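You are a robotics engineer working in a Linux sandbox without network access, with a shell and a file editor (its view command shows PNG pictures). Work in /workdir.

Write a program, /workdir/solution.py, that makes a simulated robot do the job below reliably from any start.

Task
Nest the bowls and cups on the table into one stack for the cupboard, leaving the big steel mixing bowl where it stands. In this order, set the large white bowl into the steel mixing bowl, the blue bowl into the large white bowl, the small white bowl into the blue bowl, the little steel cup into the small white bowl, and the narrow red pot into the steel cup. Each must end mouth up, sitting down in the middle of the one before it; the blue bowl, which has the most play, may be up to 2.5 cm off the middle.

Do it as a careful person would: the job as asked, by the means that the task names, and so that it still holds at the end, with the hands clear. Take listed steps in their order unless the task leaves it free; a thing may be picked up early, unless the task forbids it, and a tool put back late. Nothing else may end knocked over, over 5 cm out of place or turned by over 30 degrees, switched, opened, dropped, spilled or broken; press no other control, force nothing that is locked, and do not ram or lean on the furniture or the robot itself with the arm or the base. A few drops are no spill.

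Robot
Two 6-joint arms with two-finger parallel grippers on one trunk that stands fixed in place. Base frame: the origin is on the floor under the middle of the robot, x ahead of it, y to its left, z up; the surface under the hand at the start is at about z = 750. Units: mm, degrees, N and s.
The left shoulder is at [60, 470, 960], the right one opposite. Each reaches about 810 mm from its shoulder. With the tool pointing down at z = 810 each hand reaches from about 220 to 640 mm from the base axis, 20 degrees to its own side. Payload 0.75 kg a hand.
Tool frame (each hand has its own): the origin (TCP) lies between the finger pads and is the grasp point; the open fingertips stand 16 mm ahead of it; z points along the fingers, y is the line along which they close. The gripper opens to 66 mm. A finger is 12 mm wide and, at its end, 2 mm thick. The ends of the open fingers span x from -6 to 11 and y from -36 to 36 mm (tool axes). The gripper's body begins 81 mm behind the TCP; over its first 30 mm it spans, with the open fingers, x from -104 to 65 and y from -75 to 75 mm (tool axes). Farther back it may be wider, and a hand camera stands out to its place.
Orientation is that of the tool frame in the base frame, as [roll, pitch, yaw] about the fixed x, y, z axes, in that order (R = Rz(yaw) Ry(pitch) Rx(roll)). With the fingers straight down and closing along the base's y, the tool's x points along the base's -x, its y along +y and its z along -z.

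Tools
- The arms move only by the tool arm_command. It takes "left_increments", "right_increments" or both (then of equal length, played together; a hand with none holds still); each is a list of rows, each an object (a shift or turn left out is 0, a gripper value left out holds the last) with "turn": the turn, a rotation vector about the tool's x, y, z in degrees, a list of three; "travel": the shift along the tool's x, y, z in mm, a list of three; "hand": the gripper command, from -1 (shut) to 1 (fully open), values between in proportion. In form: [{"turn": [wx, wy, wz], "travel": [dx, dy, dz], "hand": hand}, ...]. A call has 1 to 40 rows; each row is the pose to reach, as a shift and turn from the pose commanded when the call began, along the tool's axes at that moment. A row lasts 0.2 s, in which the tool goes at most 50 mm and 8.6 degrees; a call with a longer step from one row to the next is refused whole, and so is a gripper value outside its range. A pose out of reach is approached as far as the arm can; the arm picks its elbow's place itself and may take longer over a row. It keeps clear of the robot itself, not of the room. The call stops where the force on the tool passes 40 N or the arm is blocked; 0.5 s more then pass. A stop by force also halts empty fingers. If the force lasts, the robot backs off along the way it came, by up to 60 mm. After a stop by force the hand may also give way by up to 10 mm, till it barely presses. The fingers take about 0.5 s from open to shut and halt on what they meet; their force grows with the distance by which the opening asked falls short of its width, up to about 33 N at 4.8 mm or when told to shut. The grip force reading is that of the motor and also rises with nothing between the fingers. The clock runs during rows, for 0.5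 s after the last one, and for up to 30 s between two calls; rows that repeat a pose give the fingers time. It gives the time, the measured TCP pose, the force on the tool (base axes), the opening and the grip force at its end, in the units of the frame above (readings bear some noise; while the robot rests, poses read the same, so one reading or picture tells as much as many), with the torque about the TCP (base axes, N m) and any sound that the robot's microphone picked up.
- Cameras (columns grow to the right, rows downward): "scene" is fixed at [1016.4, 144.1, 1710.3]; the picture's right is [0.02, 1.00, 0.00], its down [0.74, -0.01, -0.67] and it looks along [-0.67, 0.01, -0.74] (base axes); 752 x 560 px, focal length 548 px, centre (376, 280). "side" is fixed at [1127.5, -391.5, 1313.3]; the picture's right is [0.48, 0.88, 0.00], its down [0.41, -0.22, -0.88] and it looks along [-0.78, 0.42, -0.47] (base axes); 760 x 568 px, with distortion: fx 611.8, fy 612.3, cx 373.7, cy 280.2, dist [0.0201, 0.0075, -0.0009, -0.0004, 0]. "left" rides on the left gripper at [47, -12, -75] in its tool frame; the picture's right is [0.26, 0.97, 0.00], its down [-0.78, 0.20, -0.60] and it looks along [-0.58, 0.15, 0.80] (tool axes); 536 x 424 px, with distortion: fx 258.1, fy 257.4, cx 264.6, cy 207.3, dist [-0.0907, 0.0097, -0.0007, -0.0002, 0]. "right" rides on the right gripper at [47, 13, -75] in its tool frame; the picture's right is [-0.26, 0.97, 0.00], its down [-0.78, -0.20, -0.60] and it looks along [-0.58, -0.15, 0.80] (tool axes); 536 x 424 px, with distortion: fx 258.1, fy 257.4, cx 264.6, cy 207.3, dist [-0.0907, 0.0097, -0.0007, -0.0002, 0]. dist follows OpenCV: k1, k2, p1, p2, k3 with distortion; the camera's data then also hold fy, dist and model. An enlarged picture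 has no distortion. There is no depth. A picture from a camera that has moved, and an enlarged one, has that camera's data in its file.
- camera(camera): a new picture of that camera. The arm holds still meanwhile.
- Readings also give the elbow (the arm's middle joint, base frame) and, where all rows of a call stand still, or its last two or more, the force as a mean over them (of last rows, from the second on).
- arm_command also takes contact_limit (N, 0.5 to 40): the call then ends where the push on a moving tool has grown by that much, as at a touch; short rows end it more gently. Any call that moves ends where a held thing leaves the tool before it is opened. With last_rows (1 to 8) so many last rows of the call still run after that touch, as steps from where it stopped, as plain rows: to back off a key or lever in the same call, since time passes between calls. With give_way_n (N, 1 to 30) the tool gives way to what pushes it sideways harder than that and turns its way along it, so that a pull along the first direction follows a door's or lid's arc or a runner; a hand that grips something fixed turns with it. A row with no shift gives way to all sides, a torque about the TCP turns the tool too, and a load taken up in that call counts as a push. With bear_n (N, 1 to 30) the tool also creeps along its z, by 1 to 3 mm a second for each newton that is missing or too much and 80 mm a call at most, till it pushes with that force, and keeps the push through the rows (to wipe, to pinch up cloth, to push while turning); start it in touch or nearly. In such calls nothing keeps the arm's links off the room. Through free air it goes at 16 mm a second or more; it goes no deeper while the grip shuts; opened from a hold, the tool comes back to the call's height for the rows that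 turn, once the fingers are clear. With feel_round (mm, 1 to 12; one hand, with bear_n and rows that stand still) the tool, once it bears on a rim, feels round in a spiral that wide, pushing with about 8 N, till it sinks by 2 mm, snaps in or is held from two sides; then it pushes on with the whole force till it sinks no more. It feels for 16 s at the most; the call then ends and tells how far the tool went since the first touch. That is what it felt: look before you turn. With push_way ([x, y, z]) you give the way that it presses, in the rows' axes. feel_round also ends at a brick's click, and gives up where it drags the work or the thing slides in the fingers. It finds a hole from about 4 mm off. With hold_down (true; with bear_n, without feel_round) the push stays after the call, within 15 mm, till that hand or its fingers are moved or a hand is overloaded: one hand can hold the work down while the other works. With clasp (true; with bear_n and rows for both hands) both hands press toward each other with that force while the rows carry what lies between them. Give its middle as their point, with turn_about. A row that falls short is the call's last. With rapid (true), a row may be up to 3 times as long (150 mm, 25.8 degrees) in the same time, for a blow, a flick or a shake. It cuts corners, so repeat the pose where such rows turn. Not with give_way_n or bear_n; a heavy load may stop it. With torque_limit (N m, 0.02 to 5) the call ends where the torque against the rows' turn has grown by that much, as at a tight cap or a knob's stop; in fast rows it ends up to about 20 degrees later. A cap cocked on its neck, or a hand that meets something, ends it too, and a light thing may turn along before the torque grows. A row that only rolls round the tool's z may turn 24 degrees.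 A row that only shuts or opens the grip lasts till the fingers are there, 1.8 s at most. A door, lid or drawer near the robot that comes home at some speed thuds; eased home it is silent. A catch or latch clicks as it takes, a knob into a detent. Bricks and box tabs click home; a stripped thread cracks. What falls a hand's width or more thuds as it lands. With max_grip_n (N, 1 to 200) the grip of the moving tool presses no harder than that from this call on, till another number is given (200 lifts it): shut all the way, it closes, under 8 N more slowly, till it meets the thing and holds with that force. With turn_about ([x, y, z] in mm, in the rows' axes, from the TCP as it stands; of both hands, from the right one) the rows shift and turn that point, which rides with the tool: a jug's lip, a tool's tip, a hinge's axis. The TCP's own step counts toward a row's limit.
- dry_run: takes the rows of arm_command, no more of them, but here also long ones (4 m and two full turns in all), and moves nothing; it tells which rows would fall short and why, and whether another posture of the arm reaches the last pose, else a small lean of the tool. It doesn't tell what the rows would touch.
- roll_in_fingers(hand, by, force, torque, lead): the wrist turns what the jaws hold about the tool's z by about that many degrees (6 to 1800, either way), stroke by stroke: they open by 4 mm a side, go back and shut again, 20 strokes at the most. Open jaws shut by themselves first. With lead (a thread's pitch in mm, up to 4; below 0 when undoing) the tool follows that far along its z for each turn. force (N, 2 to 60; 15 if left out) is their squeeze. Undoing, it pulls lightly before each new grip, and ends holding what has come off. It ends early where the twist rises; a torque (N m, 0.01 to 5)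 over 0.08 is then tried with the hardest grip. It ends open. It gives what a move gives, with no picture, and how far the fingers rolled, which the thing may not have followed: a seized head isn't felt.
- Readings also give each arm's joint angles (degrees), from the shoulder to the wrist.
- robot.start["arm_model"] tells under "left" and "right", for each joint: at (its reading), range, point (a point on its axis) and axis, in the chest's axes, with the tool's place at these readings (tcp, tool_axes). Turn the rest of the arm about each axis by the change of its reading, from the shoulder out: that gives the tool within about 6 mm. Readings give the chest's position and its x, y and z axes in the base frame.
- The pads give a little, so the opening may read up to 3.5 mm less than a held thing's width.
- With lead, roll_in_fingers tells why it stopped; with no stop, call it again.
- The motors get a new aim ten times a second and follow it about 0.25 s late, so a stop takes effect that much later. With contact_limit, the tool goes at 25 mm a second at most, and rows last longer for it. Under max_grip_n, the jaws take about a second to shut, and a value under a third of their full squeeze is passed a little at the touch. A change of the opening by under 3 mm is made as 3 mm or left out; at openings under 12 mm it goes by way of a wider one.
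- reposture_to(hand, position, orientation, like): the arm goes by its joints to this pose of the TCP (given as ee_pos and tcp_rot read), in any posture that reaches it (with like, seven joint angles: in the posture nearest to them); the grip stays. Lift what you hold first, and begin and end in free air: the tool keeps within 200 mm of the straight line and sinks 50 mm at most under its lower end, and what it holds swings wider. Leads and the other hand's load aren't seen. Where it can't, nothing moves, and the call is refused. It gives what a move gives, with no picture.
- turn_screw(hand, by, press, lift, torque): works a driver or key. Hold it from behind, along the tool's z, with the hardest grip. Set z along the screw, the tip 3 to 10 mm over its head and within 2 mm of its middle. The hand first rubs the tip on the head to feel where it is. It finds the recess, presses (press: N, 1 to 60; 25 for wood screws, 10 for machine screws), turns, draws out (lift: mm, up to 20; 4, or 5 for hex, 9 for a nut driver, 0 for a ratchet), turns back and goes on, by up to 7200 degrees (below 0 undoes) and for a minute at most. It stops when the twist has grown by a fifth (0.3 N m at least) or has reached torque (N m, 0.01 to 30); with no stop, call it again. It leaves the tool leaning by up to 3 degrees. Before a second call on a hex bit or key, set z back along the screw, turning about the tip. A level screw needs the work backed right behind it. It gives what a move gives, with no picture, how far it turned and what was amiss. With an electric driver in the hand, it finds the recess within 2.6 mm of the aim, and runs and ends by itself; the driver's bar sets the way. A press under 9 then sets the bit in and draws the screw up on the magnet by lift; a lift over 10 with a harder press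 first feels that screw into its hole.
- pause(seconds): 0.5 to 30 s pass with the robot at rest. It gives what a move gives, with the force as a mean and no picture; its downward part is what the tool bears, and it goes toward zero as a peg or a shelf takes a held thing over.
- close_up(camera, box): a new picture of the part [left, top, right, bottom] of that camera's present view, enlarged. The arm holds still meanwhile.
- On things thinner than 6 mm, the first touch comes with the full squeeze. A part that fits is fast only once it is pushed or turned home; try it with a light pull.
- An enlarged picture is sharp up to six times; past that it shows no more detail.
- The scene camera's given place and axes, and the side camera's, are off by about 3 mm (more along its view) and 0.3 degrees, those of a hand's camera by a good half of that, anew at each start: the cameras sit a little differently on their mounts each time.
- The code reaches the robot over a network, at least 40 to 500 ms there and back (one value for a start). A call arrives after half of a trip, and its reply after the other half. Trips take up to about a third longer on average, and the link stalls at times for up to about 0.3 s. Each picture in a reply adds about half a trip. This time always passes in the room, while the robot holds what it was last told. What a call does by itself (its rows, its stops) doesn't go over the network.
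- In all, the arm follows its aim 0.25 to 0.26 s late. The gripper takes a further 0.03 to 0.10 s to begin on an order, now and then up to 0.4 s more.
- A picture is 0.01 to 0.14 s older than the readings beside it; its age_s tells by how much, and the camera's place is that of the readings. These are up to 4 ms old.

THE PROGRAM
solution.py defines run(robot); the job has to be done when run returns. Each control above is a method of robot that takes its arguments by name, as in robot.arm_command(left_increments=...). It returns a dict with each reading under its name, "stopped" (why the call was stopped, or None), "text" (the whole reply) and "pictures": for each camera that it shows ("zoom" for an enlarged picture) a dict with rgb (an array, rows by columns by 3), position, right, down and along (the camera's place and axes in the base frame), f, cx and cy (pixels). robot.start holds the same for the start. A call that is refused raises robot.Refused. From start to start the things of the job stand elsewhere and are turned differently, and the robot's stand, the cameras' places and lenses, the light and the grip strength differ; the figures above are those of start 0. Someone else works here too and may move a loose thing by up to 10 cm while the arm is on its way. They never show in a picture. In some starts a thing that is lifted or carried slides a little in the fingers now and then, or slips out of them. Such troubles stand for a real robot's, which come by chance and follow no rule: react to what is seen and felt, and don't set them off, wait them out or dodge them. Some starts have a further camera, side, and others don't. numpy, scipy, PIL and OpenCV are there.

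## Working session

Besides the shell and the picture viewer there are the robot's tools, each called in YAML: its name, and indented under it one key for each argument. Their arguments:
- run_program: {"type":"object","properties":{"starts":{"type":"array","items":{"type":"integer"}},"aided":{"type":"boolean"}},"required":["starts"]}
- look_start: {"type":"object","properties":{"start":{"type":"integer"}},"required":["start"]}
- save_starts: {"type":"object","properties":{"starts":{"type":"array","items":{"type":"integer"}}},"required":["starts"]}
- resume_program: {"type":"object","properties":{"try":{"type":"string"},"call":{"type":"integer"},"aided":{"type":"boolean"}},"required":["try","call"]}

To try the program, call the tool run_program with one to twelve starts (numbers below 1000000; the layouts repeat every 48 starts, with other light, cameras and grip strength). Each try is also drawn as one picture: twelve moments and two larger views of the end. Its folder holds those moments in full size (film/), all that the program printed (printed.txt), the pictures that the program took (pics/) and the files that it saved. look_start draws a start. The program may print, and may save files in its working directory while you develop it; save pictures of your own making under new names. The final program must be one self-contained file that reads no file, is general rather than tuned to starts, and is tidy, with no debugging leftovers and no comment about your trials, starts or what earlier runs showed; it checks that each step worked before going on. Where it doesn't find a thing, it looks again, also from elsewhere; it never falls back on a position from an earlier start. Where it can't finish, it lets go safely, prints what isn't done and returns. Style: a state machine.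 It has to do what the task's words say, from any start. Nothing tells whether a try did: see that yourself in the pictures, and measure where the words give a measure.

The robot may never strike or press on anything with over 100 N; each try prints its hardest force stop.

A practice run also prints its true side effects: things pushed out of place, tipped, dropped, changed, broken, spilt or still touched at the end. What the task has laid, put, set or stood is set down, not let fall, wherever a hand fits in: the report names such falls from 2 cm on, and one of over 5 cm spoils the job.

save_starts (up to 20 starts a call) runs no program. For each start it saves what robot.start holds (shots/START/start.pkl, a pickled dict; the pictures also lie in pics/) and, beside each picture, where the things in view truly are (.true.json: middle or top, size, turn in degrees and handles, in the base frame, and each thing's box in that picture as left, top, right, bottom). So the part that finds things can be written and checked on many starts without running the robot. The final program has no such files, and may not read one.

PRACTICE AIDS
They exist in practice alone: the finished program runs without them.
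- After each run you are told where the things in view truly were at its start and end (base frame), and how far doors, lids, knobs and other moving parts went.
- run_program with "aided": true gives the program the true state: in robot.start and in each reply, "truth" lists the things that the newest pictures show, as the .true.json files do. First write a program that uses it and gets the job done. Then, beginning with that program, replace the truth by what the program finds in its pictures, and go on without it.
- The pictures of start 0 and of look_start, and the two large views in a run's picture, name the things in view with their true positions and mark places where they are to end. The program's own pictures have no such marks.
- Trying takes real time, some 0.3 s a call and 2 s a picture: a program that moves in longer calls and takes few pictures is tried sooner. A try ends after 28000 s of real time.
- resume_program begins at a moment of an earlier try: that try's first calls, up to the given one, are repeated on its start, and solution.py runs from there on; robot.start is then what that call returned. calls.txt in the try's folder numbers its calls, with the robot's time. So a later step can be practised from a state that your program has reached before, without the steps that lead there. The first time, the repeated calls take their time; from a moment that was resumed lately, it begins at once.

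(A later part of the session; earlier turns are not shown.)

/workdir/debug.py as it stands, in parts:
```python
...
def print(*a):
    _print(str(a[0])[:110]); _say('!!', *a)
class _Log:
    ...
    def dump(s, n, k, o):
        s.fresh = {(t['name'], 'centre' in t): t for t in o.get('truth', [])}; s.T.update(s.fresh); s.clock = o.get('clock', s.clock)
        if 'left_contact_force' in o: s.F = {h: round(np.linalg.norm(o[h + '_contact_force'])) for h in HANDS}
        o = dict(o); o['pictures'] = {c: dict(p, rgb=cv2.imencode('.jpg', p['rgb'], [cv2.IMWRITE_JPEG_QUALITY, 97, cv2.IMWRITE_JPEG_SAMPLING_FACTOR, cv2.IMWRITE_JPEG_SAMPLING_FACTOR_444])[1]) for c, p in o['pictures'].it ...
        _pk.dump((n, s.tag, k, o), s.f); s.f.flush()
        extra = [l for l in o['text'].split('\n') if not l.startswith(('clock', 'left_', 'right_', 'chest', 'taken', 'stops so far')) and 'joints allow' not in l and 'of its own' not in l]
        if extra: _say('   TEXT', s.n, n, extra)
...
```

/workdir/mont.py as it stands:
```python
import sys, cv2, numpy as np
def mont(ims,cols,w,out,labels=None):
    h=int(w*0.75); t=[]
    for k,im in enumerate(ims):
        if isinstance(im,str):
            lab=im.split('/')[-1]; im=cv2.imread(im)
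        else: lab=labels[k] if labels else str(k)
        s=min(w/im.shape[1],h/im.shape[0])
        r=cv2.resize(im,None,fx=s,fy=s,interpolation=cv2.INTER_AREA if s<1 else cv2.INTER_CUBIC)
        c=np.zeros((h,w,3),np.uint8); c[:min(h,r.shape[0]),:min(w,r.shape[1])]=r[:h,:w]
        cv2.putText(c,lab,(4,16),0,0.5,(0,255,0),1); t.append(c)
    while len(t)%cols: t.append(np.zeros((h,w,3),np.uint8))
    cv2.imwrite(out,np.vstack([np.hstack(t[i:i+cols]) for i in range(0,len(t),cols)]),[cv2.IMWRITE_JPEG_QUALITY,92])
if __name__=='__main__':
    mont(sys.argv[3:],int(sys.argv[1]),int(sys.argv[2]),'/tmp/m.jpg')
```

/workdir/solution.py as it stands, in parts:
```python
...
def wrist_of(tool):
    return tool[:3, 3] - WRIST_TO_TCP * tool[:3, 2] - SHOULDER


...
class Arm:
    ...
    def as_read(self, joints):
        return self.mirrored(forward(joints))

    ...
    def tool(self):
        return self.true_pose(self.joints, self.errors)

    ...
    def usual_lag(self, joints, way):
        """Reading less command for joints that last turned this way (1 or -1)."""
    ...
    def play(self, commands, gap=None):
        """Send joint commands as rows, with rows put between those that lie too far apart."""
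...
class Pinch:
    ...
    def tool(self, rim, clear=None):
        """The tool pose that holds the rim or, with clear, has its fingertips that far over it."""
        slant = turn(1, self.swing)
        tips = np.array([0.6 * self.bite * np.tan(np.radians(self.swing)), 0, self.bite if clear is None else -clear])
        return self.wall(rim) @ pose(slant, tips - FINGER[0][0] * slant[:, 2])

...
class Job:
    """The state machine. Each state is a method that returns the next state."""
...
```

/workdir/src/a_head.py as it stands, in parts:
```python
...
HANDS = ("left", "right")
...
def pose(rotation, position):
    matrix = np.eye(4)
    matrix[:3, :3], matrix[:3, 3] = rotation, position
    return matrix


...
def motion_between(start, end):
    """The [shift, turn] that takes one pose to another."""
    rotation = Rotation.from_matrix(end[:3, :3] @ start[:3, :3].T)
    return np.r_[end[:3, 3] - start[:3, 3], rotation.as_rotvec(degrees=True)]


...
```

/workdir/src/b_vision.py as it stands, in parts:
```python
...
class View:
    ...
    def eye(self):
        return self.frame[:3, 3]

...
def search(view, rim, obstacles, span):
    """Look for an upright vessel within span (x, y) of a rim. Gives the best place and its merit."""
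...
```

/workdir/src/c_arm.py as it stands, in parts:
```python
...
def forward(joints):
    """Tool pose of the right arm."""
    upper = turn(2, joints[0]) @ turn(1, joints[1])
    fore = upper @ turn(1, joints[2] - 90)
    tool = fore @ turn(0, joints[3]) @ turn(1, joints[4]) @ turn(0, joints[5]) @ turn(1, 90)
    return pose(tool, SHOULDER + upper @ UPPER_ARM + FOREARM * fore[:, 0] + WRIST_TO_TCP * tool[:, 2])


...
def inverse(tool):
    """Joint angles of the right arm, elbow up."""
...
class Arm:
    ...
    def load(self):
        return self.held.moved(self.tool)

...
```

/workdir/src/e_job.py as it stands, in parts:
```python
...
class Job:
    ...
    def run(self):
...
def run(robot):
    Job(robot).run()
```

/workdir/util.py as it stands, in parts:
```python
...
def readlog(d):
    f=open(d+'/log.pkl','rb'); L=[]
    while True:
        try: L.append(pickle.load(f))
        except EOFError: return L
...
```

```bash
cd /workdir && cat > t_tau.py <<'E'
from dev import *
def taus(run):
    prev={}; n=-1; held={}; out=[]
    for name,tag,k,o in readlog(run):
        if name=='state':
            held[k['hand']]=k['held'][0] if k['held'] else 0; continue
        n+=1
        for h in HANDS:
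            if h+'_joint angles' in o:
                q=np.delete(o[h+'_joint angles'],2)
                if (h+'_increments' in k or name=='pause' or k.get('hand')==h) and h in prev:
                    F=np.array(o[h+'_contact_force']); M=np.array(o[h+'_torque'])
                    R=Rot.from_euler('xyz',o[h+'_tcp_rot'],degrees=True).as_matrix(); T=pose(R,o[h+'_ee_pos'])
                    if h=='left': m=np.diag([1,-1,1,1]); T=m@T@m; F=F*[1,-1,1]; M=M*[-1,1,-1]
                    j=inverse(T); J=np.array([motion_between(T,forward(j+0.01*e))*100 for e in np.eye(6)])
                    tau=J[:,:3]@F*57.3/1000+J[:,3:]@M
                    out.append(dict(run=run[-7:],n=n,name=name,tag=tag,h=h[0],j=j,q=q,dq=q-prev[h],F=F,tau=tau,held=held.get(h,0) if o[h+'_finger_gap']<11 else 0,stop=bool(o['stopped'])))
                prev[h]=q
    return out
if __name__=='__main__':
    rows=[r for run in sys.argv[1:] for r in taus(run)]
    pickle.dump(rows,open('/tmp/tau.pkl','wb'))
E
python3 t_tau.py runs/016* runs/017*; python3 - <<'E'
import pickle,numpy as np
np.set_printoptions(precision=1,suppress=True,linewidth=200)
R=pickle.load(open('/tmp/tau.pkl','rb'))
for held in (0,1,2,3,4):
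  for jn in (1,2,4):
    for way in (1,-1):
        r=[x for x in R if x['held']==held and x['dq'][jn]*way>3 and not x['stop'] and x['name']=='arm_command' and x['j'][2]>68 and x['tag'] in('lift','lower','approach','release')]
        if r: t=np.array([x['tau'][jn] for x in r]); print(held,jn,way,len(r),np.percentile(t,[10,50,90]))
for x in R:
    if x['run']=='start28' and x['h']=='l' and x['n']>18: print(x['n'],x['name'][:5],x['tau'],(x['j']-x['q']).round(2))
print()
for x in R:
    if x['run']=='start10' and x['h']=='r' and x['n']>115 and x['j'][2]<60: print(x['n'],x['name'][:5],x['tag'],x['held'],x['stop'],x['j'],x['tau'],round(np.linalg.norm(x['F'])))
E
```

```text
0 1 1 185 [-3.3 -2.   1.1]
0 1 -1 11 [3.7 4.3 4.7]
0 2 1 81 [-3.2 -2.4 -1.2]
0 2 -1 43 [4.  5.2 5.8]
0 4 1 16 [-0.3  0.4  2.8]
0 4 -1 181 [-0.8 -0.1  3.3]
1 1 1 2 [-0.4 -0.2  0. ]
1 1 -1 12 [6.4 6.7 8.7]
1 2 1 12 [-1.  -0.6 -0.3]
1 2 -1 12 [5.  5.3 5.9]
1 4 1 12 [0.4 0.6 1.1]
1 4 -1 12 [-0.1  0.2  0.3]
2 1 -1 10 [4.6 5.4 6.3]
2 2 -1 10 [3.5 3.8 4.2]
2 4 1 10 [0.1 0.3 0.5]
3 1 -1 11 [2.6 3.1 4.3]
3 2 1 7 [-2.5 -1.8  0. ]
3 2 -1 11 [2.3 2.8 3.3]
3 4 1 11 [-1.  -0.7 -0.2]
3 4 -1 8 [-0.7 -0.5  0.3]
4 1 -1 17 [4.  4.9 5.6]
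4 2 -1 17 [2.8 3.2 3.8]
4 4 1 17 [-0.2  0.3  0.8]
19 arm_c [ 0.2  9.   6.4 -0.3  1.2 -0.3] [ 0.   0.  -0.   0.1  0.1  0. ]
22 arm_c [ 0.1  3.6  2.  -0.1  0.4 -0.3] [-0.  -0.  -0.   0.1  0.1  0.1]
25 arm_c [ 0.5  2.8  0.1 -0.1 -1.1 -0.3] [-0.  -0.2  0.3  0.  -0.1  0.1]
28 arm_c [ 0.8 -0.4 -1.6 -0.2 -1.2 -0.2] [ 0.  -0.2  0.2  0.1 -0.1  0.1]
29 pause [ 0.5 -1.4 -2.1 -0.3 -1.2 -0.2] [-0.1 -0.2  0.2  0.1 -0.1  0. ]
30 arm_c [-1.7  6.2  8.1  0.1  5.6 -0.2] [ 0.  -0.2  0.2  0.  -0.1  0.1]
31 pause [-2.1  5.4  7.6 -0.1  5.6 -0.1] [ 0.1 -0.1  0.1 -0.  -0.   0.1]
32 arm_c [-1.4  6.   7.8  0.2  5.4 -0.1] [ 0.  -0.2  0.1  0.1  0.  -0. ]
33 pause [-1.4  5.5  7.9  0.2  5.8 -0.1] [ 0.  -0.1 -0.   0.   0.   0. ]
34 arm_c [-1.7  5.5  6.9 -0.   4.7 -0.1] [ 0.  -0.2  0.3  0.1 -0.1  0.1]
35 pause [-1.9  5.1  6.7 -0.1  4.7 -0.2] [ 0.  -0.1  0.2  0.  -0.   0.1]
36 arm_c [-1.4  5.1  6.7  0.1  4.7 -0.2] [ 0.  -0.   0.   0.   0.1 -0. ]
37 pause [-2.   5.2  6.8 -0.1  4.8 -0.2] [ 0.1 -0.   0.1 -0.   0.1  0.1]
38 arm_c [-1.9  5.9  8.1  0.1  5.8 -0.2] [ 0.  -0.2  0.2  0.1 -0.1  0.1]
39 pause [-1.8  6.3  8.3  0.1  5.9 -0.1] [ 0.  -0.1  0.2  0.1 -0.  -0. ]
40 arm_c [-1.2  3.9  5.2 -0.1  3.7 -0.2] [ 0.  -0.1  0.3  0.  -0.1  0.1]
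41 pause [-0.8  3.9  5.3  0.1  3.8 -0.1] [ 0.  -0.1  0.1 -0.   0.1  0. ]
42 arm_c [-1.   3.8  4.7 -0.   3.2 -0.1] [ 0.1 -0.1  0.1 -0.   0.   0. ]
43 pause [-1.4  3.3  4.5 -0.2  3.2 -0.2] [ 0.  -0.1  0.1  0.1  0.  -0. ]
44 arm_c [-1.1  3.4  4.2 -0.1  2.8 -0.1] [-0.  -0.1  0.1  0.   0.1  0.1]
45 arm_c [ 0.1 -0.7 -1.5 -0.3 -0.8 -0.1] [ 0.  -0.1  0.1  0.  -0.1  0.1]

116 repos lift 4 False [  43.    46.8   34.1   -6.4   72.7 -161. ] [ 1.2  0.9 -2.3  0.2 -3.3 -0.1] 20
118 arm_c carry 4 False [  44.    48.5   34.1   -7.5   74.6 -156. ] [-1.1  5.9  7.2 -0.   5.2  0. ] 28
121 arm_c lower 4 False [  43.6   54.3   33.3   -7.5   72.4 -155.6] [-0.9  5.4  7.3  0.1  5.7 -0. ] 30
122 arm_c lower 4 True [  44.    54.2   33.7   -7.1   72.3 -155.7] [ 0.4 -2.3 -3.9 -0.2 -3.4 -0.1] 19
123 pause recover 4 False [  43.9   54.1   33.9   -7.    72.1 -155.7] [ 0.8 -1.2 -2.5  0.1 -2.3  0. ] 13
124 arm_c lift 4 True [  44.    52.2   34.5   -7.    71.9 -155.6] [-0.5  4.6  7.6  0.   6.4 -0. ] 34
125 pause recover 4 False [  44.    52.3   34.4   -6.9   72.1 -155.6] [-0.3  2.8  5.2  0.1  4.7  0. ] 24
126 arm_c put_back 4 True [  43.9   51.    35.    -6.7   71.8 -155.8] [-0.9  4.4  7.2 -0.1  6.1 -0. ] 32
127 pause recover 4 False [  43.9   50.9   35.1   -6.7   71.8 -155.7] [-0.7  4.1  7.   0.   6.  -0. ] 32
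128 arm_c lift 4 True [  43.9   49.8   35.2   -6.7   71.5 -155.7] [-0.4  2.2  4.9 -0.   4.6 -0. ] 25
129 pause recover 4 False [  43.9   50.1   34.9   -6.7   71.7 -155.7] [-0.8  2.3  5.1 -0.1  4.7 -0. ] 26
130 arm_c lift 4 False [  43.9   47.8   35.6   -6.7   71.2 -155.7] [-1.   5.3  5.3 -0.1  3.2  0. ] 18
131 repos lift 4 False [  43.9   47.7   35.6   -6.8   70.8 -155.8] [ 0.4  3.9  1.4  0.2 -0.5 -0. ] 8
133 arm_c carry 4 False [  42.9   47.7   35.5   -5.2   71.9 -161.2] [-0.6 -0.5 -1.4 -0.2 -1.5 -0. ] 7
136 arm_c lower 4 False [  43.2   54.2   35.5   -5.7   70.1 -160.9] [ 0.5 -3.4 -7.  -0.  -6.2 -0. ] 34
138 arm_c lower 4 False [  43.2   57.6   34.7   -5.7   69.1 -160.7] [0.1 3.3 3.3 0.2 2.1 0. ] 9
139 arm_c lower 4 False [  43.    57.7   34.1   -5.6   69.  -160.8] [ 0.4 -1.4 -3.4  0.  -3.2  0. ] 18
140 arm_c lower 4 False [  43.1   57.5   35.7   -5.6   68.7 -160.5] [-0.2  5.5  6.3  0.1  4.2 -0. ] 23
141 arm_c lower 4 False [  43.3   57.8   34.8   -5.7   68.7 -160.8] [ 1.  -2.9 -5.9  0.  -5.3 -0. ] 30
142 arm_c lower 4 False [  43.1   57.7   34.9   -5.6   68.5 -161. ] [ 1.6 -3.6 -6.5  0.2 -5.6  0. ] 31
144 arm_c lower 4 False [  43.3   56.5   36.2   -6.1   68.4 -160.5] [ 0.1 -0.7 -1.5 -0.2 -1.4 -0.1] 7
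145 arm_c lower 4 False [  43.2   57.4   35.4   -5.8   68.6 -160.8] [ 0.4 -2.8 -6.3 -0.  -5.8  0. ] 32
147 arm_c release 4 False [  43.2   57.6   36.    -6.1   67.4 -160.2] [ 0.2  1.3  0.6  0.  -0.2 -0. ] 3
149 arm_c release 0 False [  43.2   57.5   36.2   -5.9   67.4 -160.3] [-0.3  1.9  1.5 -0.1  0.6 -0.1] 5
150 arm_c release 0 False [  43.2   53.9   36.8   -6.1   67.9 -160.3] [-0.6 -0.8 -2.4 -0.1 -2.3  0. ] 13
151 arm_c inspect 0 True [  43.2   49.6   37.8   -5.6   68.4 -160.7] [-0.7  4.4  7.9 -0.   6.5 -0. ] 35
152 pause recover 0 False [  43.2   49.6   37.7   -5.6   68.5 -160.7] [-1.   5.5  8.5 -0.1  6.6 -0. ] 35
153 arm_c recover 0 False [  43.2   49.6   37.7   -5.6   68.5 -160.7] [-0.9  4.2  7.8 -0.1  6.5 -0. ] 35
154 arm_c recover 0 False [  43.3   44.8   39.    -6.    67.  -160.4] [ 0.5 -3.6 -6.9 -0.2 -5.7 -0.1] 31
155 repos recover 0 False [  43.1   44.8   38.9   -6.    66.9 -160.4] [ 0.5  4.1  1.5  0.2 -0.5 -0. ] 9
170 arm_c carry 5 False [  47.1   39.3   51.9  -18.5   60.  -137.6] [-0.  -0.8  0.1 -0.1  0.6 -0.1] 3
171 arm_c carry 5 False [  47.    39.3   51.8  -18.4   60.3 -137.4] [-0.2  4.2  5.6  0.6  3.2 -0. ] 18
174 arm_c lower 5 False [  46.5   42.6   47.7  -16.1   63.2 -139.6] [-0.4  5.1  7.5  0.5  4.9 -0.1] 27
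176 arm_c lower 5 False [  46.4   50.9   46.4  -16.2   60.5 -138.9] [ 0.9 -0.2 -2.7 -0.  -2.6 -0. ] 15
178 arm_c release 5 False [  46.6   51.5   45.7  -16.3   60.9 -139.4] [ 0.2  0.  -0.5 -0.1 -0.4 -0.1] 4
180 arm_c release 0 False [  46.5   51.4   45.9  -16.3   60.8 -139.2] [-0.9  4.1  6.5  0.3  4.5 -0.1] 25
181 arm_c release 0 False [  46.6   48.4   46.3  -16.1   61.  -139.1] [ 0.6  0.8 -0.7  0.  -1.  -0.1] 8
182 arm_c inspect 0 False [  46.7   45.2   46.9  -16.3   61.2 -139. ] [-1.1  2.7  3.2  0.1  1.8  0. ] 10
```

```bash
cd /workdir && cat exp3.py; echo -----; cat exp2.py | head -40; ls runs/015_start0 runs/014_start0; head -c 2500 runs/015_start0/printed.txt
```

```text
def run(robot):
    job=Job(robot); job.search_table(job.scene); arm=job.arms[1]
    job.overlook(arm,340,210)
    eye=job.scene.eye
    for i,cam in enumerate(job.fixed_cameras):
        v0=View(robot.start['pictures'][cam]); eye=v0.eye
        p=np.array([520,-130,1000.]); y=unit(eye-(p+[0,-90,30])); z=unit(np.array([0.2,1,-0.3])); z=unit(z-(z@y)*y)
        for sgn in (1,-1):
            T=pose(np.column_stack([np.cross(sgn*y,z),sgn*y,z]),p)
            print(arm.joints_for(T).round())
            tool=arm.as_read(arm.joints_for(T))
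            try: arm.read(robot.reposture_to(hand='right',position=tool[:3,3].tolist(),orientation=Rotation.from_matrix(tool[:3,:3]).as_euler('xyz',degrees=True).tolist()))
            except robot.Refused as e: print(e); continue
            c=v0.project(apply(arm.tool,(-15,0,-85)))
            pic=robot.close_up(camera=cam,box=np.clip([c-100,c+100],0,v0.size).astype(int).ravel().tolist())['pictures']['zoom']
            v=View(pic); im=np.ascontiguousarray(pic['rgb'][:,:,::-1])
            for x in range(-100,81,20):
                for zz in range(-160,21,20):
                    u=v.project(apply(arm.tool,(x,0,zz))); cv2.circle(im,tuple(u.astype(int)),2 if x and zz else 3,(0,255,0) if x and zz else (255,255,0),-1)
            for b in BODY[BODY[:,1]==0]: cv2.circle(im,tuple(v.project(apply(arm.tool,b)).astype(int)),3,(0,0,255),-1)
            cv2.imwrite(f'h{i}{sgn+1}.jpg',im)
-----
def run(robot):
    np.set_printoptions(precision=2)
    robot=Log(robot); rng=np.random.default_rng(0); D=[]
    A={h:Arm(robot,h) for h in ('left','right')}
    Arm.show=lambda s,t:None
    def park(h):
        sg=1 if h=='left' else -1
        o=robot.reposture_to(hand=h,position=[330,450*sg,1080],orientation=[180,0,180]); A[h].take(o); A[h].cmd=pose(np.diag([-1.,1,-1]),[330,450*sg,1080])
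        print(o['clock'],o[h+'_ee_pos'],o[h+'_tcp_rot'],ik(h,A[h].T),A[h].q,[k for k in o if not k.startswith(('left','right'))])
    park('left'); park('right')
    for h in A:
        a=A[h]
        for q0 in ([48,35,55,0,75,-90],[25,3,100,0,60,-90],[55,-15,125,0,60,-90]):
            q=np.array(q0,float)
            for k in range(14):
                qp=ik(h,a.cmd); qr=ik(h,a.T)
                if k: q=np.array(q0)+rng.normal(size=6)*2 if k<6 else q+rng.normal(size=6)*0.6
                a.move(fk(h,q),hold=2,gap=36)
                r=ik(h,a.T); D.append((h,qp,q,qr,r))
                if h=='left' and k<8: print(q-qp,r-q)
                if k in (0,3):
                    robot.camera(camera=h)
                if k==3:
                    for j in range(3):
                        a.take(robot.pause(seconds=1.5))
                        if h=='left': print('   pause',ik(h,a.T)-q,a.F)
        park(h)
    pickle.dump(D,open('D.pkl','wb'))
runs/014_start0:
calls.txt
film
film.png
pics
printed.txt
solution.py

runs/015_start0:
calls.txt
film
film.png
h00.jpg
h02.jpg
h10.jpg
h12.jpg
pics
printed.txt
solution.py
[20. 29. 80. 64. 61. 25.]
[  21.   29.   80.   64.   61. -155.]
[ 22.  24. 101. 105.  48.  29.]
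[  22.   23.  101.  105.   48. -151.]
```

```bash
cd /workdir && cat > exp4.py <<'E'

def run(robot):
    import pickle
    np.set_printoptions(precision=1, suppress=True, linewidth=250)
    job = Job(robot); st = job.prepare
    while st != job.carry: st = st()
    arm = job.arm; h = arm.hand; D = []; last = {}
    rd = arm.read
    def read(o): last.update(o); rd(o)
    arm.read = read
    def tau():
        F = np.array(last[h + '_contact_force']) * [1, -arm.side, 1]; j = arm.joints
        J = np.array([(wrist_of(forward(j + 0.01 * e)) - wrist_of(forward(j))) * 100 for e in np.eye(6)[:3]])
        return J @ F * 57.3 / 1000
    j0 = arm.joints.copy()
    def at(s, e): return np.r_[j0[0], s, e, j0[3], j0[4] + j0[1] + j0[2] - s - e, j0[5]]
    def rep(q, way=0):
        goal = q - (arm.usual_lag(q, way) if way else (arm.usual_lag(q, 1) + arm.usual_lag(q, -1)) / 2); tool = arm.as_read(goal)
        for n in range(4):
            o = robot.reposture_to(hand=h, position=tool[:3, 3].tolist(), orientation=Rotation.from_matrix(tool[:3, :3]).as_euler('xyz', degrees=True).tolist(), like=np.insert(goal, 2, 0).tolist())
            t0 = last['clock']; arm.read(o); D.append(dict(kind='rep', q=q, stop=o['stopped'], miss=arm.joints - q, tau=tau(), dt=o['clock'] - t0, way=way))
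            if not o['stopped']: break
        arm.commanded = goal
    def test(name, q0, q1, rows, bias, ease):
        if np.abs(arm.joints - q0)[1:3].max() > 1.2 or last['stopped']: rep(q0)
        way = np.sign(q1 - q0); lead = 1 if way[1] else 2; cmds = []
        for u in np.linspace(0, 1, rows + 1):
            q = q0 + u * (q1 - q0); a, b = arm.usual_lag(q, 1), arm.usual_lag(q, -1); w = way.copy()
            if not way[3 - lead]: w[3 - lead] = bias * way[lead]
            cmds.append(q - (a + b) / 2 - w * (a - b) / 2)
        if ease: w[1] = 0; cmds.append(q - (a + b) / 2 - w * (a - b) / 2)
        try: arm.play(cmds)
        except Trouble as t: pass
        D.append(dict(kind=name, q=q0, way=way[lead], stop=last['stopped'], rows=len(cmds), miss=arm.joints - q1, tau=tau()))
    for e in (42, 34):
        for name, k, rows, bias, ease in (('mid', 0, 8, 0, 1), ('bias', 0, 8, 1, 1), ('k.3', .3, 8, 1, 0), ('k.3e', .3, 8, 1, 1), ('k.8', .8, 8, 1, 0), ('k.8e', .8, 8, 1, 1), ('k.3fast', .3, 3, 1, 0)):
            lo, hi = at(38, e + 4 * k), at(30, e - 4 * k)
            for n in range(4):
                test((e, name), lo, hi, rows, bias, ease); test((e, name), hi, lo, rows, bias, ease)
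        for name, bias in (('Emid', 0), ('Ebias', 0.8)):
            for n in range(3):
                test((e, name), at(34, e + 4), at(34, e - 4), 6, bias, 0); test((e, name), at(34, e - 4), at(34, e + 4), 6, bias, 0)
        for n in range(3):
            rep(at(38, e - 3)); rep(at(28, e + 3))
    pickle.dump(D, open('D.pkl', 'wb'))
E
cat src/*.py exp4.py > solution.py
```

```text
(no output)
```

run_program:
  starts: [28]
  aided: true

```text
start 28: the program crashed; ended at 47 s after 24 calls; force stops 0; side effects: serving bowl is still touched; picture: runs/018_start28/film.png
truly, at the start (base frame, mm): serving bowl middle [570.0, 210.0, 808.0], turned -90.0 degrees; mixing bowl top [530.0, -50.0, 754.0], turned -90.0 degrees; fruit bowl middle [550.0, -300.0, 786.0], turned -90.0 degrees; serving bowl top [570.0, 210.0, 761.0], turned -90.0 degrees; cereal bowl middle [302.0, 101.0, 785.0], turned -8.0 degrees; fruit bowl top [550.0, -300.0, 761.0], turned -90.0 degrees; dosing cup middle [307.0, -27.0, 788.0], turned 173.0 degrees; bowl top [302.0, 101.0, 761.0], turned -8.0 degrees; spoon pot middle [288.0, -210.0, 793.0], turned 16.0 degrees; grinder cup top [307.0, -27.0, 754.0], turned 173.0 degrees; steel mixing bowl middle [530.0, -50.0, 812.0], turned -90.0 degrees
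truly, at the end (base frame, mm): serving bowl middle [644.0, 188.0, 997.0], turned -94.0 degrees; mixing bowl top [530.0, -50.0, 754.0], turned -90.0 degrees; fruit bowl middle [550.0, -300.0, 786.0], turned -90.0 degrees; serving bowl top [645.0, 195.0, 950.0], turned -94.0 degrees; cereal bowl middle [302.0, 101.0, 785.0], turned -8.0 degrees; fruit bowl top [550.0, -300.0, 761.0], turned -90.0 degrees; dosing cup middle [307.0, -27.0, 788.0], turned 173.0 degrees; bowl top [302.0, 101.0, 761.0], turned -8.0 degrees; spoon pot middle [288.0, -210.0, 793.0], turned 16.0 degrees; grinder cup top [307.0, -27.0, 754.0], turned 173.0 degrees; steel mixing bowl middle [530.0, -50.0, 812.0], turned -90.0 degrees; succulent middle [910.0, 80.0, 802.0], turned -90.0 degrees
Traceback (most recent call last):
  File "solution.py", line 1353, in run
    test((e, name), lo, hi, rows, bias, ease); test((e, name), hi, lo, rows, bias, ease)
    ~~~~^^^^^^^^^^^^^^^^^^^^^^^^^^^^^^^^^^^^^
  File "solution.py", line 1339, in test
    if np.abs(arm.joints - q0)[1:3].max() > 1.2 or last['stopped']: rep(q0)
                                                                    ~~~^^^^
  File "solution.py", line 1335, in rep
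    t0 = last['clock']; arm.read(o); D.append(dict(kind='rep', q=q, stop=o['stopped'], miss=arm.joints - q, tau=tau(), dt=o['clock'] - t0, way=way))
         ~~~~^^^^^^^^^
KeyError: 'clock'
```

```bash
cd /workdir && cat > /tmp/d.py <<'E'
import pickle,sys,re,numpy as np
np.set_printoptions(precision=1,suppress=True,linewidth=200)
D=pickle.load(open(sys.argv[1]+'/D.pkl','rb'))
ks=[]
for d in D:
    if d['kind'] not in ks: ks.append(d['kind'])
for k in ks:
    if k=='rep':
        r=[d for d in D if d['kind']==k]; print('rep',len(r),'stops',sum(bool(d['stop']) for d in r),set(str(d['stop'])[:90] for d in r),np.median([d['dt'] for d in r])); print(''.join('x' if d['stop'] else '.' for d in r)); continue
    for w in (-1,1):
        r=[d for d in D if d['kind']==k and d['way']==w]
        if r: print(k,w,r[0]['rows'],' '.join('X'+re.search(r'row (\d+)|$',d['stop'])[0][4:] if d['stop'] else '(%.1f,%.1f|%.1f)'%(*d['tau'][1:],d['miss'][2]) for d in r))
E
python3 /tmp/d.py $(ls -d runs/*_start28 | tail -1)
```

```text
Traceback (most recent call last):
  File "/tmp/d.py", line 3, in <module>
    D=pickle.load(open(sys.argv[1]+'/D.pkl','rb'))
                  ~~~~^^^^^^^^^^^^^^^^^^^^^^^^^^^
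FileNotFoundError: [Errno 2] No such file or directory: 'runs/018_start28/D.pkl'
```

```bash
cd /workdir && sed -i "s/last = {}/last = dict(clock=0, stopped=None)/" exp4.py && cat src/*.py exp4.py > solution.py
```

```text
(no output)
```

run_program:
  starts: [28]
  aided: true

```text
start 28: the program ran to its end; ended at 1138 s after 746 calls; force stops 693, the hardest at 64 N; side effects: serving bowl is still touched; picture: runs/019_start28/film.png
truly, at the start (base frame, mm): serving bowl middle [570.0, 210.0, 808.0], turned -90.0 degrees; mixing bowl top [530.0, -50.0, 754.0], turned -90.0 degrees; fruit bowl middle [550.0, -300.0, 786.0], turned -90.0 degrees; serving bowl top [570.0, 210.0, 761.0], turned -90.0 degrees; cereal bowl middle [302.0, 101.0, 785.0], turned -8.0 degrees; fruit bowl top [550.0, -300.0, 761.0], turned -90.0 degrees; dosing cup middle [307.0, -27.0, 788.0], turned 173.0 degrees; bowl top [302.0, 101.0, 761.0], turned -8.0 degrees; spoon pot middle [288.0, -210.0, 793.0], turned 16.0 degrees; grinder cup top [307.0, -27.0, 754.0], turned 173.0 degrees; steel mixing bowl middle [530.0, -50.0, 812.0], turned -90.0 degrees
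truly, at the end (base frame, mm): serving bowl middle [609.0, 211.0, 819.0], turned -95.0 degrees; mixing bowl top [530.0, -50.0, 754.0], turned -90.0 degrees; fruit bowl middle [550.0, -300.0, 786.0], turned -90.0 degrees; serving bowl top [606.0, 224.0, 774.0], turned -95.0 degrees; cereal bowl middle [302.0, 101.0, 785.0], turned -8.0 degrees; fruit bowl top [550.0, -300.0, 761.0], turned -90.0 degrees; dosing cup middle [307.0, -27.0, 788.0], turned 173.0 degrees; bowl top [302.0, 101.0, 761.0], turned -8.0 degrees; spoon pot middle [288.0, -210.0, 793.0], turned 16.0 degrees; grinder cup top [307.0, -27.0, 754.0], turned 173.0 degrees; chair middle [630.0, 262.0, 425.0], turned 0.0 degrees; steel mixing bowl middle [530.0, -50.0, 812.0], turned -90.0 degrees; succulent middle [910.0, 80.0, 802.0], turned -90.0 degrees; salt shaker middle [890.0, -40.0, 785.0], turned -90.0 degrees
```

```bash
cd /workdir && python3 /tmp/d.py $(ls -d runs/*_start28 | tail -1)
```

```text
rep 589 stops 588 {'stopped (left hand): the force on the tool passed its limit at 52 N (the readings are from', 'stopped (left hand): the force on the tool passed its limit at 60 N (the readings are from', 'stopped (left hand): the force on the tool passed its limit at 56 N (the readings are from', 'stopped (left hand): the force on the tool passed its limit at 59 N (the readings are from', 'None', 'stopped (left hand): the force on the tool passed its limit at 64 N (the readings are from', 'stopped (left hand): the force on the tool passed its limit at 53 N (the readings are from', 'stopped (left hand): the force on the tool passed its limit at 61 N (the readings are from', 'stopped (left hand): the force on the tool passed its limit at 40 N (the readings are from', 'stopped (left hand): the force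 on the tool passed its limit at 58 N (the readings are from'} 1.3000000000000114
.xxxxxxxxxxxxxxxxxxxxxxxxxxxxxxxxxxxxxxxxxxxxxxxxxxxxxxxxxxxxxxxxxxxxxxxxxxxxxxxxxxxxxxxxxxxxxxxxxxxxxxxxxxxxxxxxxxxxxxxxxxxxxxxxxxxxxxxxxxxxxxxxxxxxxxxxxxxxxxxxxxxxxxxxxxxxxxxxxxxxxxxxxxxxxxxxxxxxxxxxxxxxxxxxxxxxxxxxxxxxxxxxxxxxxxxxxxxxxxxxxxxxxxxxxxxxxxxxxxxxxxxxxxxxxxxxxxxxxxxxxxxxxxxxxxxxxxxxxxxxxxxxxxxxxxxxxxxxxxxxxxxxxxxxxxxxxxxxxxxxxxxxxxxxxxxxxxxxxxxxxxxxxxxxxxxxxxxxxxxxxxxxxxxxxxxxxxxxxxxxxxxxxxxxxxxxxxxxxxxxxxxxxxxxxxxxxxxxxxxxxxxxxxxxxxxxxxxxxxxxxxxxxxxxxxxxxxxxxxxxxxxxxxxxxxxxxxxxxxxxxxxxxxxxxxxxxxxxxxxxxxxxxxxxxxxxxxxxxxxxxxxxxxxxxxxxxxxxxxxxxxxxxxxxxxxxxxxxxxxxxxxxxxxx
(42, 'mid') -1 10 X6 X5 X8 X7
(42, 'mid') 1 10 (2.9,0.4|1.3) (0.4,3.1|1.3) X9 X10
(42, 'bias') -1 10 X8 X7 X7 X8
(42, 'bias') 1 10 X9 X9 X9 X9
(42, 'k.3') -1 9 X8 X8 X8 X8
(42, 'k.3') 1 9 X9 X7 X9 X9
(42, 'k.3e') -1 10 X7 X8 X8 X8
(42, 'k.3e') 1 10 X10 X10 X10 X10
(42, 'k.8') -1 9 X8 X7 X8 X8
(42, 'k.8') 1 9 X9 X9 X9 X9
(42, 'k.8e') -1 10 X8 X8 X8 X8
(42, 'k.8e') 1 10 X10 X10 X10 X10
(42, 'k.3fast') -1 4 X4 X4 X4 X4
(42, 'k.3fast') 1 4 X4 X4 X4 X4
(42, 'Emid') -1 7 (1.9,2.8|-0.4) (1.5,3.1|1.3) (2.4,3.7|2.0)
(42, 'Emid') 1 7 (-2.5,-2.9|1.5) (-1.1,-1.8|1.7) (-1.9,-2.3|1.4)
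(42, 'Ebias') -1 7 (4.9,3.9|1.3) (5.8,4.1|2.3) (6.2,4.4|2.5)
(42, 'Ebias') 1 7 (-3.3,-3.2|2.0) (-2.9,-3.0|1.7) (-3.5,-2.9|1.7)
(34, 'mid') -1 10 X8 X4 X7 X5
(34, 'mid') 1 10 (-10.6,-4.9|2.6) X8 X8 X7
(34, 'bias') -1 10 X9 X9 X8 X8
(34, 'bias') 1 10 X7 X10 X9 X10
(34, 'k.3') -1 9 X8 X9 X8 X8
(34, 'k.3') 1 9 X7 X9 X9 X7
(34, 'k.3e') -1 10 X9 X9 X9 X8
(34, 'k.3e') 1 10 X7 X7 X10 X7
(34, 'k.8') -1 9 X9 X8 (13.6,6.2|-11.8) X7
(34, 'k.8') 1 9 X9 X1 (-19.6,-10.5|-0.7) X9
(34, 'k.8e') -1 10 X8 X8 X8 (9.8,4.9|-14.4)
(34, 'k.8e') 1 10 X10 X9 X1 X10
(34, 'k.3fast') -1 4 X4 X4 X4 X4
(34, 'k.3fast') 1 4 X4 X4 (-23.4,-11.1|0.4) X4
(34, 'Emid') -1 7 (4.8,3.4|-2.3) (3.0,3.1|0.2) (3.3,3.2|2.4)
(34, 'Emid') 1 7 (-3.9,-3.1|-0.3) (-3.3,-2.8|1.3) (-2.4,-2.7|2.9)
(34, 'Ebias') -1 7 (6.8,4.0|3.1) (6.5,3.6|2.6) (6.5,4.0|2.8)
(34, 'Ebias') 1 7 (-4.4,-3.7|3.0) (-3.8,-3.0|1.0) (-4.6,-3.1|1.9)
```

```bash
cd /workdir && python3 - <<'E'
import pickle,numpy as np
np.set_printoptions(precision=1,suppress=True,linewidth=200)
D=pickle.load(open('runs/019_start28/D.pkl','rb'))
for i,d in enumerate(D):
    if i<22 or (d['kind']!='rep' and i<330 and i%3==0): print(i,d['kind'],d['way'],d['q'][1:3],'miss',d['miss'][1:5],'tau',d['tau'][1:],(d['stop'] or '')[8:16],round(d.get('dt',0),1))
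E
```

```text
0 rep 0 [38. 42.] miss [-1.7  0.7 -0.  -0.4] tau [0.7 3.5]  45.3
1 (42, 'mid') -1.0 [38. 42.] miss [ 6.   0.1  0.1 -4.5] tau [-0.4 -0.9] in row 6 0
2 rep 0 [30. 42.] miss [ 5.9  0.1 -0.3 -1.4] tau [-0.3  0.5] (left ha 1.3
3 rep 0 [30. 42.] miss [ 6.  -0.1 -0.2 -0.2] tau [-0.2  0.8] (left ha 1.3
4 rep 0 [30. 42.] miss [ 5.8  0.1 -0.3 -0. ] tau [ 0.3 -0.5] (left ha 1.4
5 rep 0 [30. 42.] miss [ 5.7  0.1 -0.3  0.2] tau [0.9 0.1] (left ha 1.3
6 (42, 'mid') 1.0 [30. 42.] miss [ 6.   1.3 -0.7 -0.1] tau [2.9 0.4]  0
7 rep 0 [38. 42.] miss [ 6.   0.9 -0.3 -0.2] tau [1.  0.1] (left ha 1.3
8 rep 0 [38. 42.] miss [ 6.   0.8 -0.4 -0.2] tau [ 0.5 -0. ] (left ha 1.4
9 rep 0 [38. 42.] miss [ 6.   0.2 -0.3  0.4] tau [ 0.2 -0.2] (left ha 1.4
10 rep 0 [38. 42.] miss [ 6.   0.3 -0.2  0.1] tau [ 0.5 -0. ] (left ha 1.3
11 (42, 'mid') -1.0 [38. 42.] miss [14.1  0.1 -0.8 -4.3] tau [-0.5  0.2] in row 5 0
12 rep 0 [30. 42.] miss [14.   1.  -0.8 -3. ] tau [1.4 0.4] (left ha 1.3
13 rep 0 [30. 42.] miss [14.1  1.4 -1.  -2.1] tau [1.6 1.2] (left ha 1.3
14 rep 0 [30. 42.] miss [13.9  2.  -0.7 -1.7] tau [1.2 0.2] (left ha 1.4
15 rep 0 [30. 42.] miss [13.9  2.4 -0.7 -1.4] tau [2.8 0.4] (left ha 1.3
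16 (42, 'mid') 1.0 [30. 42.] miss [14.4  1.3 -0.7 -1. ] tau [0.4 3.1]  0
17 rep 0 [38. 42.] miss [14.2  1.8 -0.3 -1. ] tau [2.2 2.8] (left ha 1.3
18 rep 0 [38. 42.] miss [14.1  1.7 -0.3 -0.6] tau [0.2 2.9] (left ha 1.4
19 rep 0 [38. 42.] miss [14.4  1.  -0.4 -0.1] tau [0.5 2.8] (left ha 1.3
20 rep 0 [38. 42.] miss [14.3  1.6 -0.3 -0.4] tau [3.3 2.7] (left ha 1.3
21 (42, 'mid') -1.0 [38. 42.] miss [22.   0.9 -0.6 -2.2] tau [-0.7  0. ] in row 8 0
36 (42, 'mid') 1.0 [30. 42.] miss [17.5 -0.2  0.8  0.3] tau [-0.4  0.4] in row 1 0
51 (42, 'bias') -1.0 [38. 42.] miss [22.3  0.7 -0.2 -3.4] tau [-0.2 -0.6] in row 7 0
66 (42, 'bias') 1.0 [30. 42.] miss [16.6  1.5  0.9 -0.1] tau [ 0.1 -2.3] in row 9 0
81 (42, 'k.3') -1.0 [38.  43.2] miss [21.6  1.  -0.4 -2.2] tau [-0.1  0.4] in row 8 0
96 (42, 'k.3') 1.0 [30.  40.8] miss [16.6  0.3  0.4  3.6] tau [-1.3 -0.4] in row 7 0
111 (42, 'k.3') -1.0 [38.  43.2] miss [22.3  1.1 -0.3 -3. ] tau [ 0.2 -0.5] in row 8 0
126 (42, 'k.3e') 1.0 [30.  40.8] miss [17.2  0.4  1.2 -1.6] tau [-1.1  0.1] in row 1 0
141 (42, 'k.3e') -1.0 [38.  43.2] miss [22.8  1.5  0.  -2.9] tau [-0.7 -0. ] in row 8 0
156 (42, 'k.3e') 1.0 [30.  40.8] miss [17.4  1.   1.6 -1.6] tau [-2.  -0.5] in row 1 0
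171 (42, 'k.8') -1.0 [38.  45.2] miss [23.5  4.8 -0.  -7.7] tau [ 0.1 -1. ] in row 7 0
186 (42, 'k.8') 1.0 [30.  38.8] miss [18.  -0.7  1.5  1.2] tau [-1.1  0.1] in row 9 0
201 (42, 'k.8e') -1.0 [38.  45.2] miss [23.7  3.4  0.  -5.3] tau [-0.3 -0.7] in row 8 0
216 (42, 'k.8e') 1.0 [30.  38.8] miss [18.6 -0.   1.  -1.1] tau [-15.5  -9.2] in row 1 0
231 (42, 'k.8e') -1.0 [38.  45.2] miss [24.2  1.8 -0.  -4.2] tau [ 0.  -0.6] in row 8 0
246 (42, 'k.3fast') 1.0 [30.  40.8] miss [18.4  0.6  1.7 -0.4] tau [-1.9  0.1] in row 4 0
261 (42, 'k.3fast') -1.0 [38.  43.2] miss [23.6  3.2 -0.1 -5.4] tau [-0.4 -1. ] in row 4 0
276 (42, 'k.3fast') 1.0 [30.  40.8] miss [18.3 -0.2  1.4  2.9] tau [0.4 0.2] in row 4 0
291 (42, 'Emid') -1.0 [34. 46.] miss [18.5  1.3 -0.5  0.2] tau [1.5 3.1]  0
306 (42, 'Emid') 1.0 [34. 38.] miss [18.2  1.4 -0.7  0.1] tau [-1.9 -2.3]  0
321 (42, 'Ebias') -1.0 [34. 46.] miss [17.8  2.3 -0.8 -0.5] tau [5.8 4.1]  0
```

```bash
cd /workdir && python3 - <<'E'
s=open('exp4.py').read()
s=s[:s.index("    def test(")]+'''    def run_leg(q0, q1, rows, bias, ease):
        way = np.sign(np.round(q1 - q0, 3)); lead = 1 if way[1] else 2; cmds = []
        for u in np.linspace(0, 1, rows + 1):
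            q = q0 + u * (q1 - q0); a, b = arm.usual_lag(q, 1), arm.usual_lag(q, -1); w = way.copy()
            if not way[3 - lead]: w[3 - lead] = bias * way[lead]
            cmds.append(q - (a + b) / 2 - w * (a - b) / 2)
        if ease: w[1] = 0; cmds.append(q - (a + b) / 2 - w * (a - b) / 2)
        t0 = last['clock']
        try: arm.play(cmds)
        except Trouble as t: pass
        return dict(q=q0, way=way[lead], stop=last['stopped'], rows=len(cmds), miss=arm.joints - q1, tau=tau(), dt=last['clock'] - t0, text=last['text'][-200:])
    def reset(q0):
        for n in range(4):
            if arm.joints[2] < 66: D.append(dict(kind='bend', **run_leg(arm.joints, at(arm.joints[1], 70), 6, .8, 0)))
        rep(at(q0[1], 70))
        if last['stopped']: raise KeyError
        D.append(dict(kind='straighten', **run_leg(at(q0[1], 70), q0, 7, .8, 0)))
    def test(name, q0, q1, rows, bias, ease):
        if np.abs(arm.joints - q0)[1:3].max() > 2 or last['stopped']: reset(q0)
        D.append(dict(kind=name, **run_leg(q0, q1, rows, bias, ease)))
    try:
      for e in (55, 42):
        for name, k, rows, bias, ease in (('mid', 0, 8, 0, 1), ('bias', 0, 8, 1, 1), ('k.3', .3, 8, 1, 0), ('k.3e', .3, 8, 1, 1), ('k.8', .8, 8, 1, 0), ('k.8e', .8, 8, 1, 1), ('k2', 2, 8, 1, 0), ('k.3fast', .3, 3, 1, 0)):
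            lo, hi = at(34, e + 4 * k), at(26, e - 4 * k)
            for n in range(4 if e < 50 else 1):
                test((e, name), lo, hi, rows, bias, ease); test((e, name), hi, lo, rows, bias, ease)
    except KeyError: print('reset failed')
    pickle.dump(D, open('D.pkl', 'wb'))
'''
open('exp4.py','w').write(s)
E
cat src/*.py exp4.py > solution.py; sed -i "s/for d in r))$/for d in r[:6]), sum(bool(d['stop']) for d in r),'of',len(r))/; s/else '.' for d in r\[:6\]), sum(bool(d\['stop'\]) for d in r),'of',len(r)); continue/else '.' for d in r)); continue/" /tmp/d.py
```

```text
(no output)
```

run_program:
  starts: [28]
  aided: true

```text
start 28: the program ran to its end; ended at 92 s after 44 calls; force stops 5, the hardest at 40 N; side effects: serving bowl is still touched; picture: runs/020_start28/film.png
truly, at the start (base frame, mm): serving bowl middle [570.0, 210.0, 808.0], turned -90.0 degrees; mixing bowl top [530.0, -50.0, 754.0], turned -90.0 degrees; fruit bowl middle [550.0, -300.0, 786.0], turned -90.0 degrees; serving bowl top [570.0, 210.0, 761.0], turned -90.0 degrees; cereal bowl middle [302.0, 101.0, 785.0], turned -8.0 degrees; fruit bowl top [550.0, -300.0, 761.0], turned -90.0 degrees; dosing cup middle [307.0, -27.0, 788.0], turned 173.0 degrees; bowl top [302.0, 101.0, 761.0], turned -8.0 degrees; spoon pot middle [288.0, -210.0, 793.0], turned 16.0 degrees; grinder cup top [307.0, -27.0, 754.0], turned 173.0 degrees; steel mixing bowl middle [530.0, -50.0, 812.0], turned -90.0 degrees
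truly, at the end (base frame, mm): serving bowl middle [599.0, 204.0, 876.0], turned -97.0 degrees; mixing bowl top [530.0, -50.0, 754.0], turned -90.0 degrees; fruit bowl middle [550.0, -300.0, 786.0], turned -90.0 degrees; serving bowl top [594.0, 214.0, 830.0], turned -97.0 degrees; cereal bowl middle [302.0, 101.0, 785.0], turned -8.0 degrees; fruit bowl top [550.0, -300.0, 761.0], turned -90.0 degrees; dosing cup middle [307.0, -27.0, 788.0], turned 173.0 degrees; bowl top [302.0, 101.0, 761.0], turned -8.0 degrees; spoon pot middle [288.0, -210.0, 793.0], turned 16.0 degrees; grinder cup top [307.0, -27.0, 754.0], turned 173.0 degrees; steel mixing bowl middle [530.0, -50.0, 812.0], turned -90.0 degrees; succulent middle [910.0, 80.0, 802.0], turned -90.0 degrees; chair middle [630.0, 262.0, 425.0], turned 0.0 degrees
reset failed
```

```bash
cd /workdir && python3 /tmp/d.py $(ls -d runs/*_start28 | tail -1)
```

```text
rep 6 stops 4 {'None', 'stopped (left hand): the force on the tool passed its limit at 40 N (the readings are from'} 1.3999999999999986
..xxxx
straighten -1 8 (5.1,4.5|-0.3) (6.5,4.6|-0.1) 0 of 2
(55, 'mid') -1 10 (4.8,0.2|0.2) 0 of 1
(55, 'mid') 1 10 (2.6,2.0|-0.0) 0 of 1
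(55, 'bias') -1 10 (5.3,3.2|-0.1) 0 of 1
(55, 'bias') 1 10 (1.8,0.6|0.1) 0 of 1
(55, 'k.3') -1 9 (7.2,4.2|0.1) 0 of 1
(55, 'k.3') 1 9 (-0.3,-0.8|0.7) 0 of 1
(55, 'k.3e') -1 10 (5.1,2.5|-0.6) 0 of 1
(55, 'k.3e') 1 10 (2.6,-0.4|0.5) 0 of 1
(55, 'k.8') -1 9 (7.6,4.4|0.2) 0 of 1
(55, 'k.8') 1 9 (-0.4,-0.8|-0.1) 0 of 1
(55, 'k.8e') -1 10 (4.5,1.9|0.5) 0 of 1
(55, 'k.8e') 1 10 (3.1,-0.3|0.2) 0 of 1
bend 1 7 (-0.4,-0.9|-0.0) (1.3,-0.9|-0.4) 0 of 2
(55, 'k2') -1 9 X7 1 of 1
```

```bash
cd /workdir && python3 - <<'E'
import pickle,numpy as np
np.set_printoptions(precision=1,suppress=True,linewidth=200)
D=pickle.load(open('runs/020_start28/D.pkl','rb'))
for i,d in enumerate(D):
    print(i,d['kind'],d['way'],d['q'][1:3],'miss',d['miss'][1:5],'tau',d['tau'][1:],(d['stop'] or '')[8:16],round(d.get('dt',0),1))
    if d['stop'] and 'text' in d: print(d['text'])
E
tail -12 runs/020_start28/calls.txt | cut -c1-250
```

```text
0 rep 0 [34. 70.] miss [-1.6  0.8  0.1  0.2] tau [-0.   3.6]  41.5
1 straighten -1.0 [34. 70.] miss [-1.  -0.3  0.2  0.3] tau [5.1 4.5]  2.4
2 (55, 'mid') -1.0 [34. 55.] miss [ 0.   0.2 -0.1 -0.2] tau [4.8 0.2]  2.8
3 (55, 'mid') 1.0 [26. 55.] miss [-0.2 -0.   0.  -0.1] tau [2.6 2. ]  2.8
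4 (55, 'bias') -1.0 [34. 55.] miss [ 0.5 -0.1  0.2 -0. ] tau [5.3 3.2]  2.8
5 (55, 'bias') 1.0 [26. 55.] miss [-0.4  0.1  0.1 -0. ] tau [1.8 0.6]  2.8
6 (55, 'k.3') -1.0 [34.  56.2] miss [-0.2  0.1  0.1 -0.1] tau [7.2 4.2]  2.6
7 (55, 'k.3') 1.0 [26.  53.8] miss [-0.2  0.7  0.1 -0.6] tau [-0.3 -0.8]  2.6
8 (55, 'k.3e') -1.0 [34.  56.2] miss [ 0.6 -0.6  0.1  0.2] tau [5.1 2.5]  2.8
9 (55, 'k.3e') 1.0 [26.  53.8] miss [-0.6  0.5  0.2 -0.5] tau [ 2.6 -0.4]  2.8
10 (55, 'k.8') -1.0 [34.  58.2] miss [-0.1  0.2  0.2 -0.4] tau [7.6 4.4]  2.6
11 (55, 'k.8') 1.0 [26.  51.8] miss [ 0.1 -0.1  0.2  0. ] tau [-0.4 -0.8]  2.7
12 (55, 'k.8e') -1.0 [34.  58.2] miss [ 0.1  0.5  0.  -0.4] tau [4.5 1.9]  2.8
13 (55, 'k.8e') 1.0 [26.  51.8] miss [-0.3  0.2  0.3 -0.1] tau [ 3.1 -0.3]  2.8
14 bend 1.0 [33.7 58.4] miss [-0.3 -0.  -0.   0.2] tau [-0.4 -0.9]  2.2
15 rep 0 [34. 70.] miss [-0.6  0.1  0.1  0.1] tau [2.4 2.5]  1.0
16 straighten -1.0 [34. 70.] miss [-0.4 -0.1  0.1  0.3] tau [6.5 4.6]  2.4
17 (55, 'k2') -1.0 [34. 63.] miss [  7.5   7.7  -0.2 -11.2] tau [ 0.2 -0.6] in row 7 2.1
0]]
stops so far: 1, the hardest at 40 N
stopped in row 7 (left hand): the force on the tool passed its limit at 40 N (the readings are from after the stop); the commanded pose is now the measured one
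18 bend 1.0 [33.5 54.7] miss [-0.3 -0.4  0.4 -0.8] tau [ 1.3 -0.9]  2.2
19 rep 0 [26. 70.] miss [ 7.  -0.2  0.3 -3. ] tau [-0.5  0.5] (left ha 1.3
20 rep 0 [26. 70.] miss [ 6.7 -0.1  0.  -0.1] tau [-0.7 -0.2] (left ha 1.4
21 rep 0 [26. 70.] miss [ 6.5  0.1 -0.2 -0.2] tau [ 0.8 -0.5] (left ha 1.4
22 rep 0 [26. 70.] miss [ 6.2  0.2 -0.1 -0. ] tau [ 0.5 -0.5] (left ha 1.4
33 71.2 s arm_command
34 74.0 s arm_command
35 76.8 s arm_command
36 79.0 s arm_command
37 80.0 s reposture_to
38 82.4 s arm_command
39 84.5 s arm_command
40 86.7 s arm_command
41 88.0 s reposture_to
42 89.4 s reposture_to
43 90.8 s reposture_to
44 92.2 s reposture_to
```

```bash
cd /workdir && python3 - <<'E'
s=open('exp4.py').read()
s=s[:s.index("    def reset(")]+'''    out = open('o.txt', 'w')
    run_leg(arm.joints, at(arm.joints[1], 50), 12, .8, 0)
    for s in (24, 29, 33, 37, 41, 45):
        run_leg(arm.joints, at(arm.joints[1], 46), 3, .8, 0)
        run_leg(arm.joints, at(s, 54), 5, 1, 0)
        print('at', arm.joints[1:3], last['clock'], file=out)
        for n in range(7):
            try: arm.play([arm.commanded + [0, -1, -.8, 0, 1.8, 0]])
            except Trouble as t: print(str(t)[:70], file=out)
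            print('  ', arm.joints[1:3], (arm.joints - arm.commanded)[1:3], tau()[1:], np.array(last[h + '_contact_force']), file=out)
            if last['stopped']: break
        arm.read(robot.pause(seconds=3)); print('   pause', arm.joints[1:3], tau()[1:], file=out)
'''
open('exp5.py','w').write(s)
E
cat src/*.py exp5.py > solution.py
```

```text
(no output)
```

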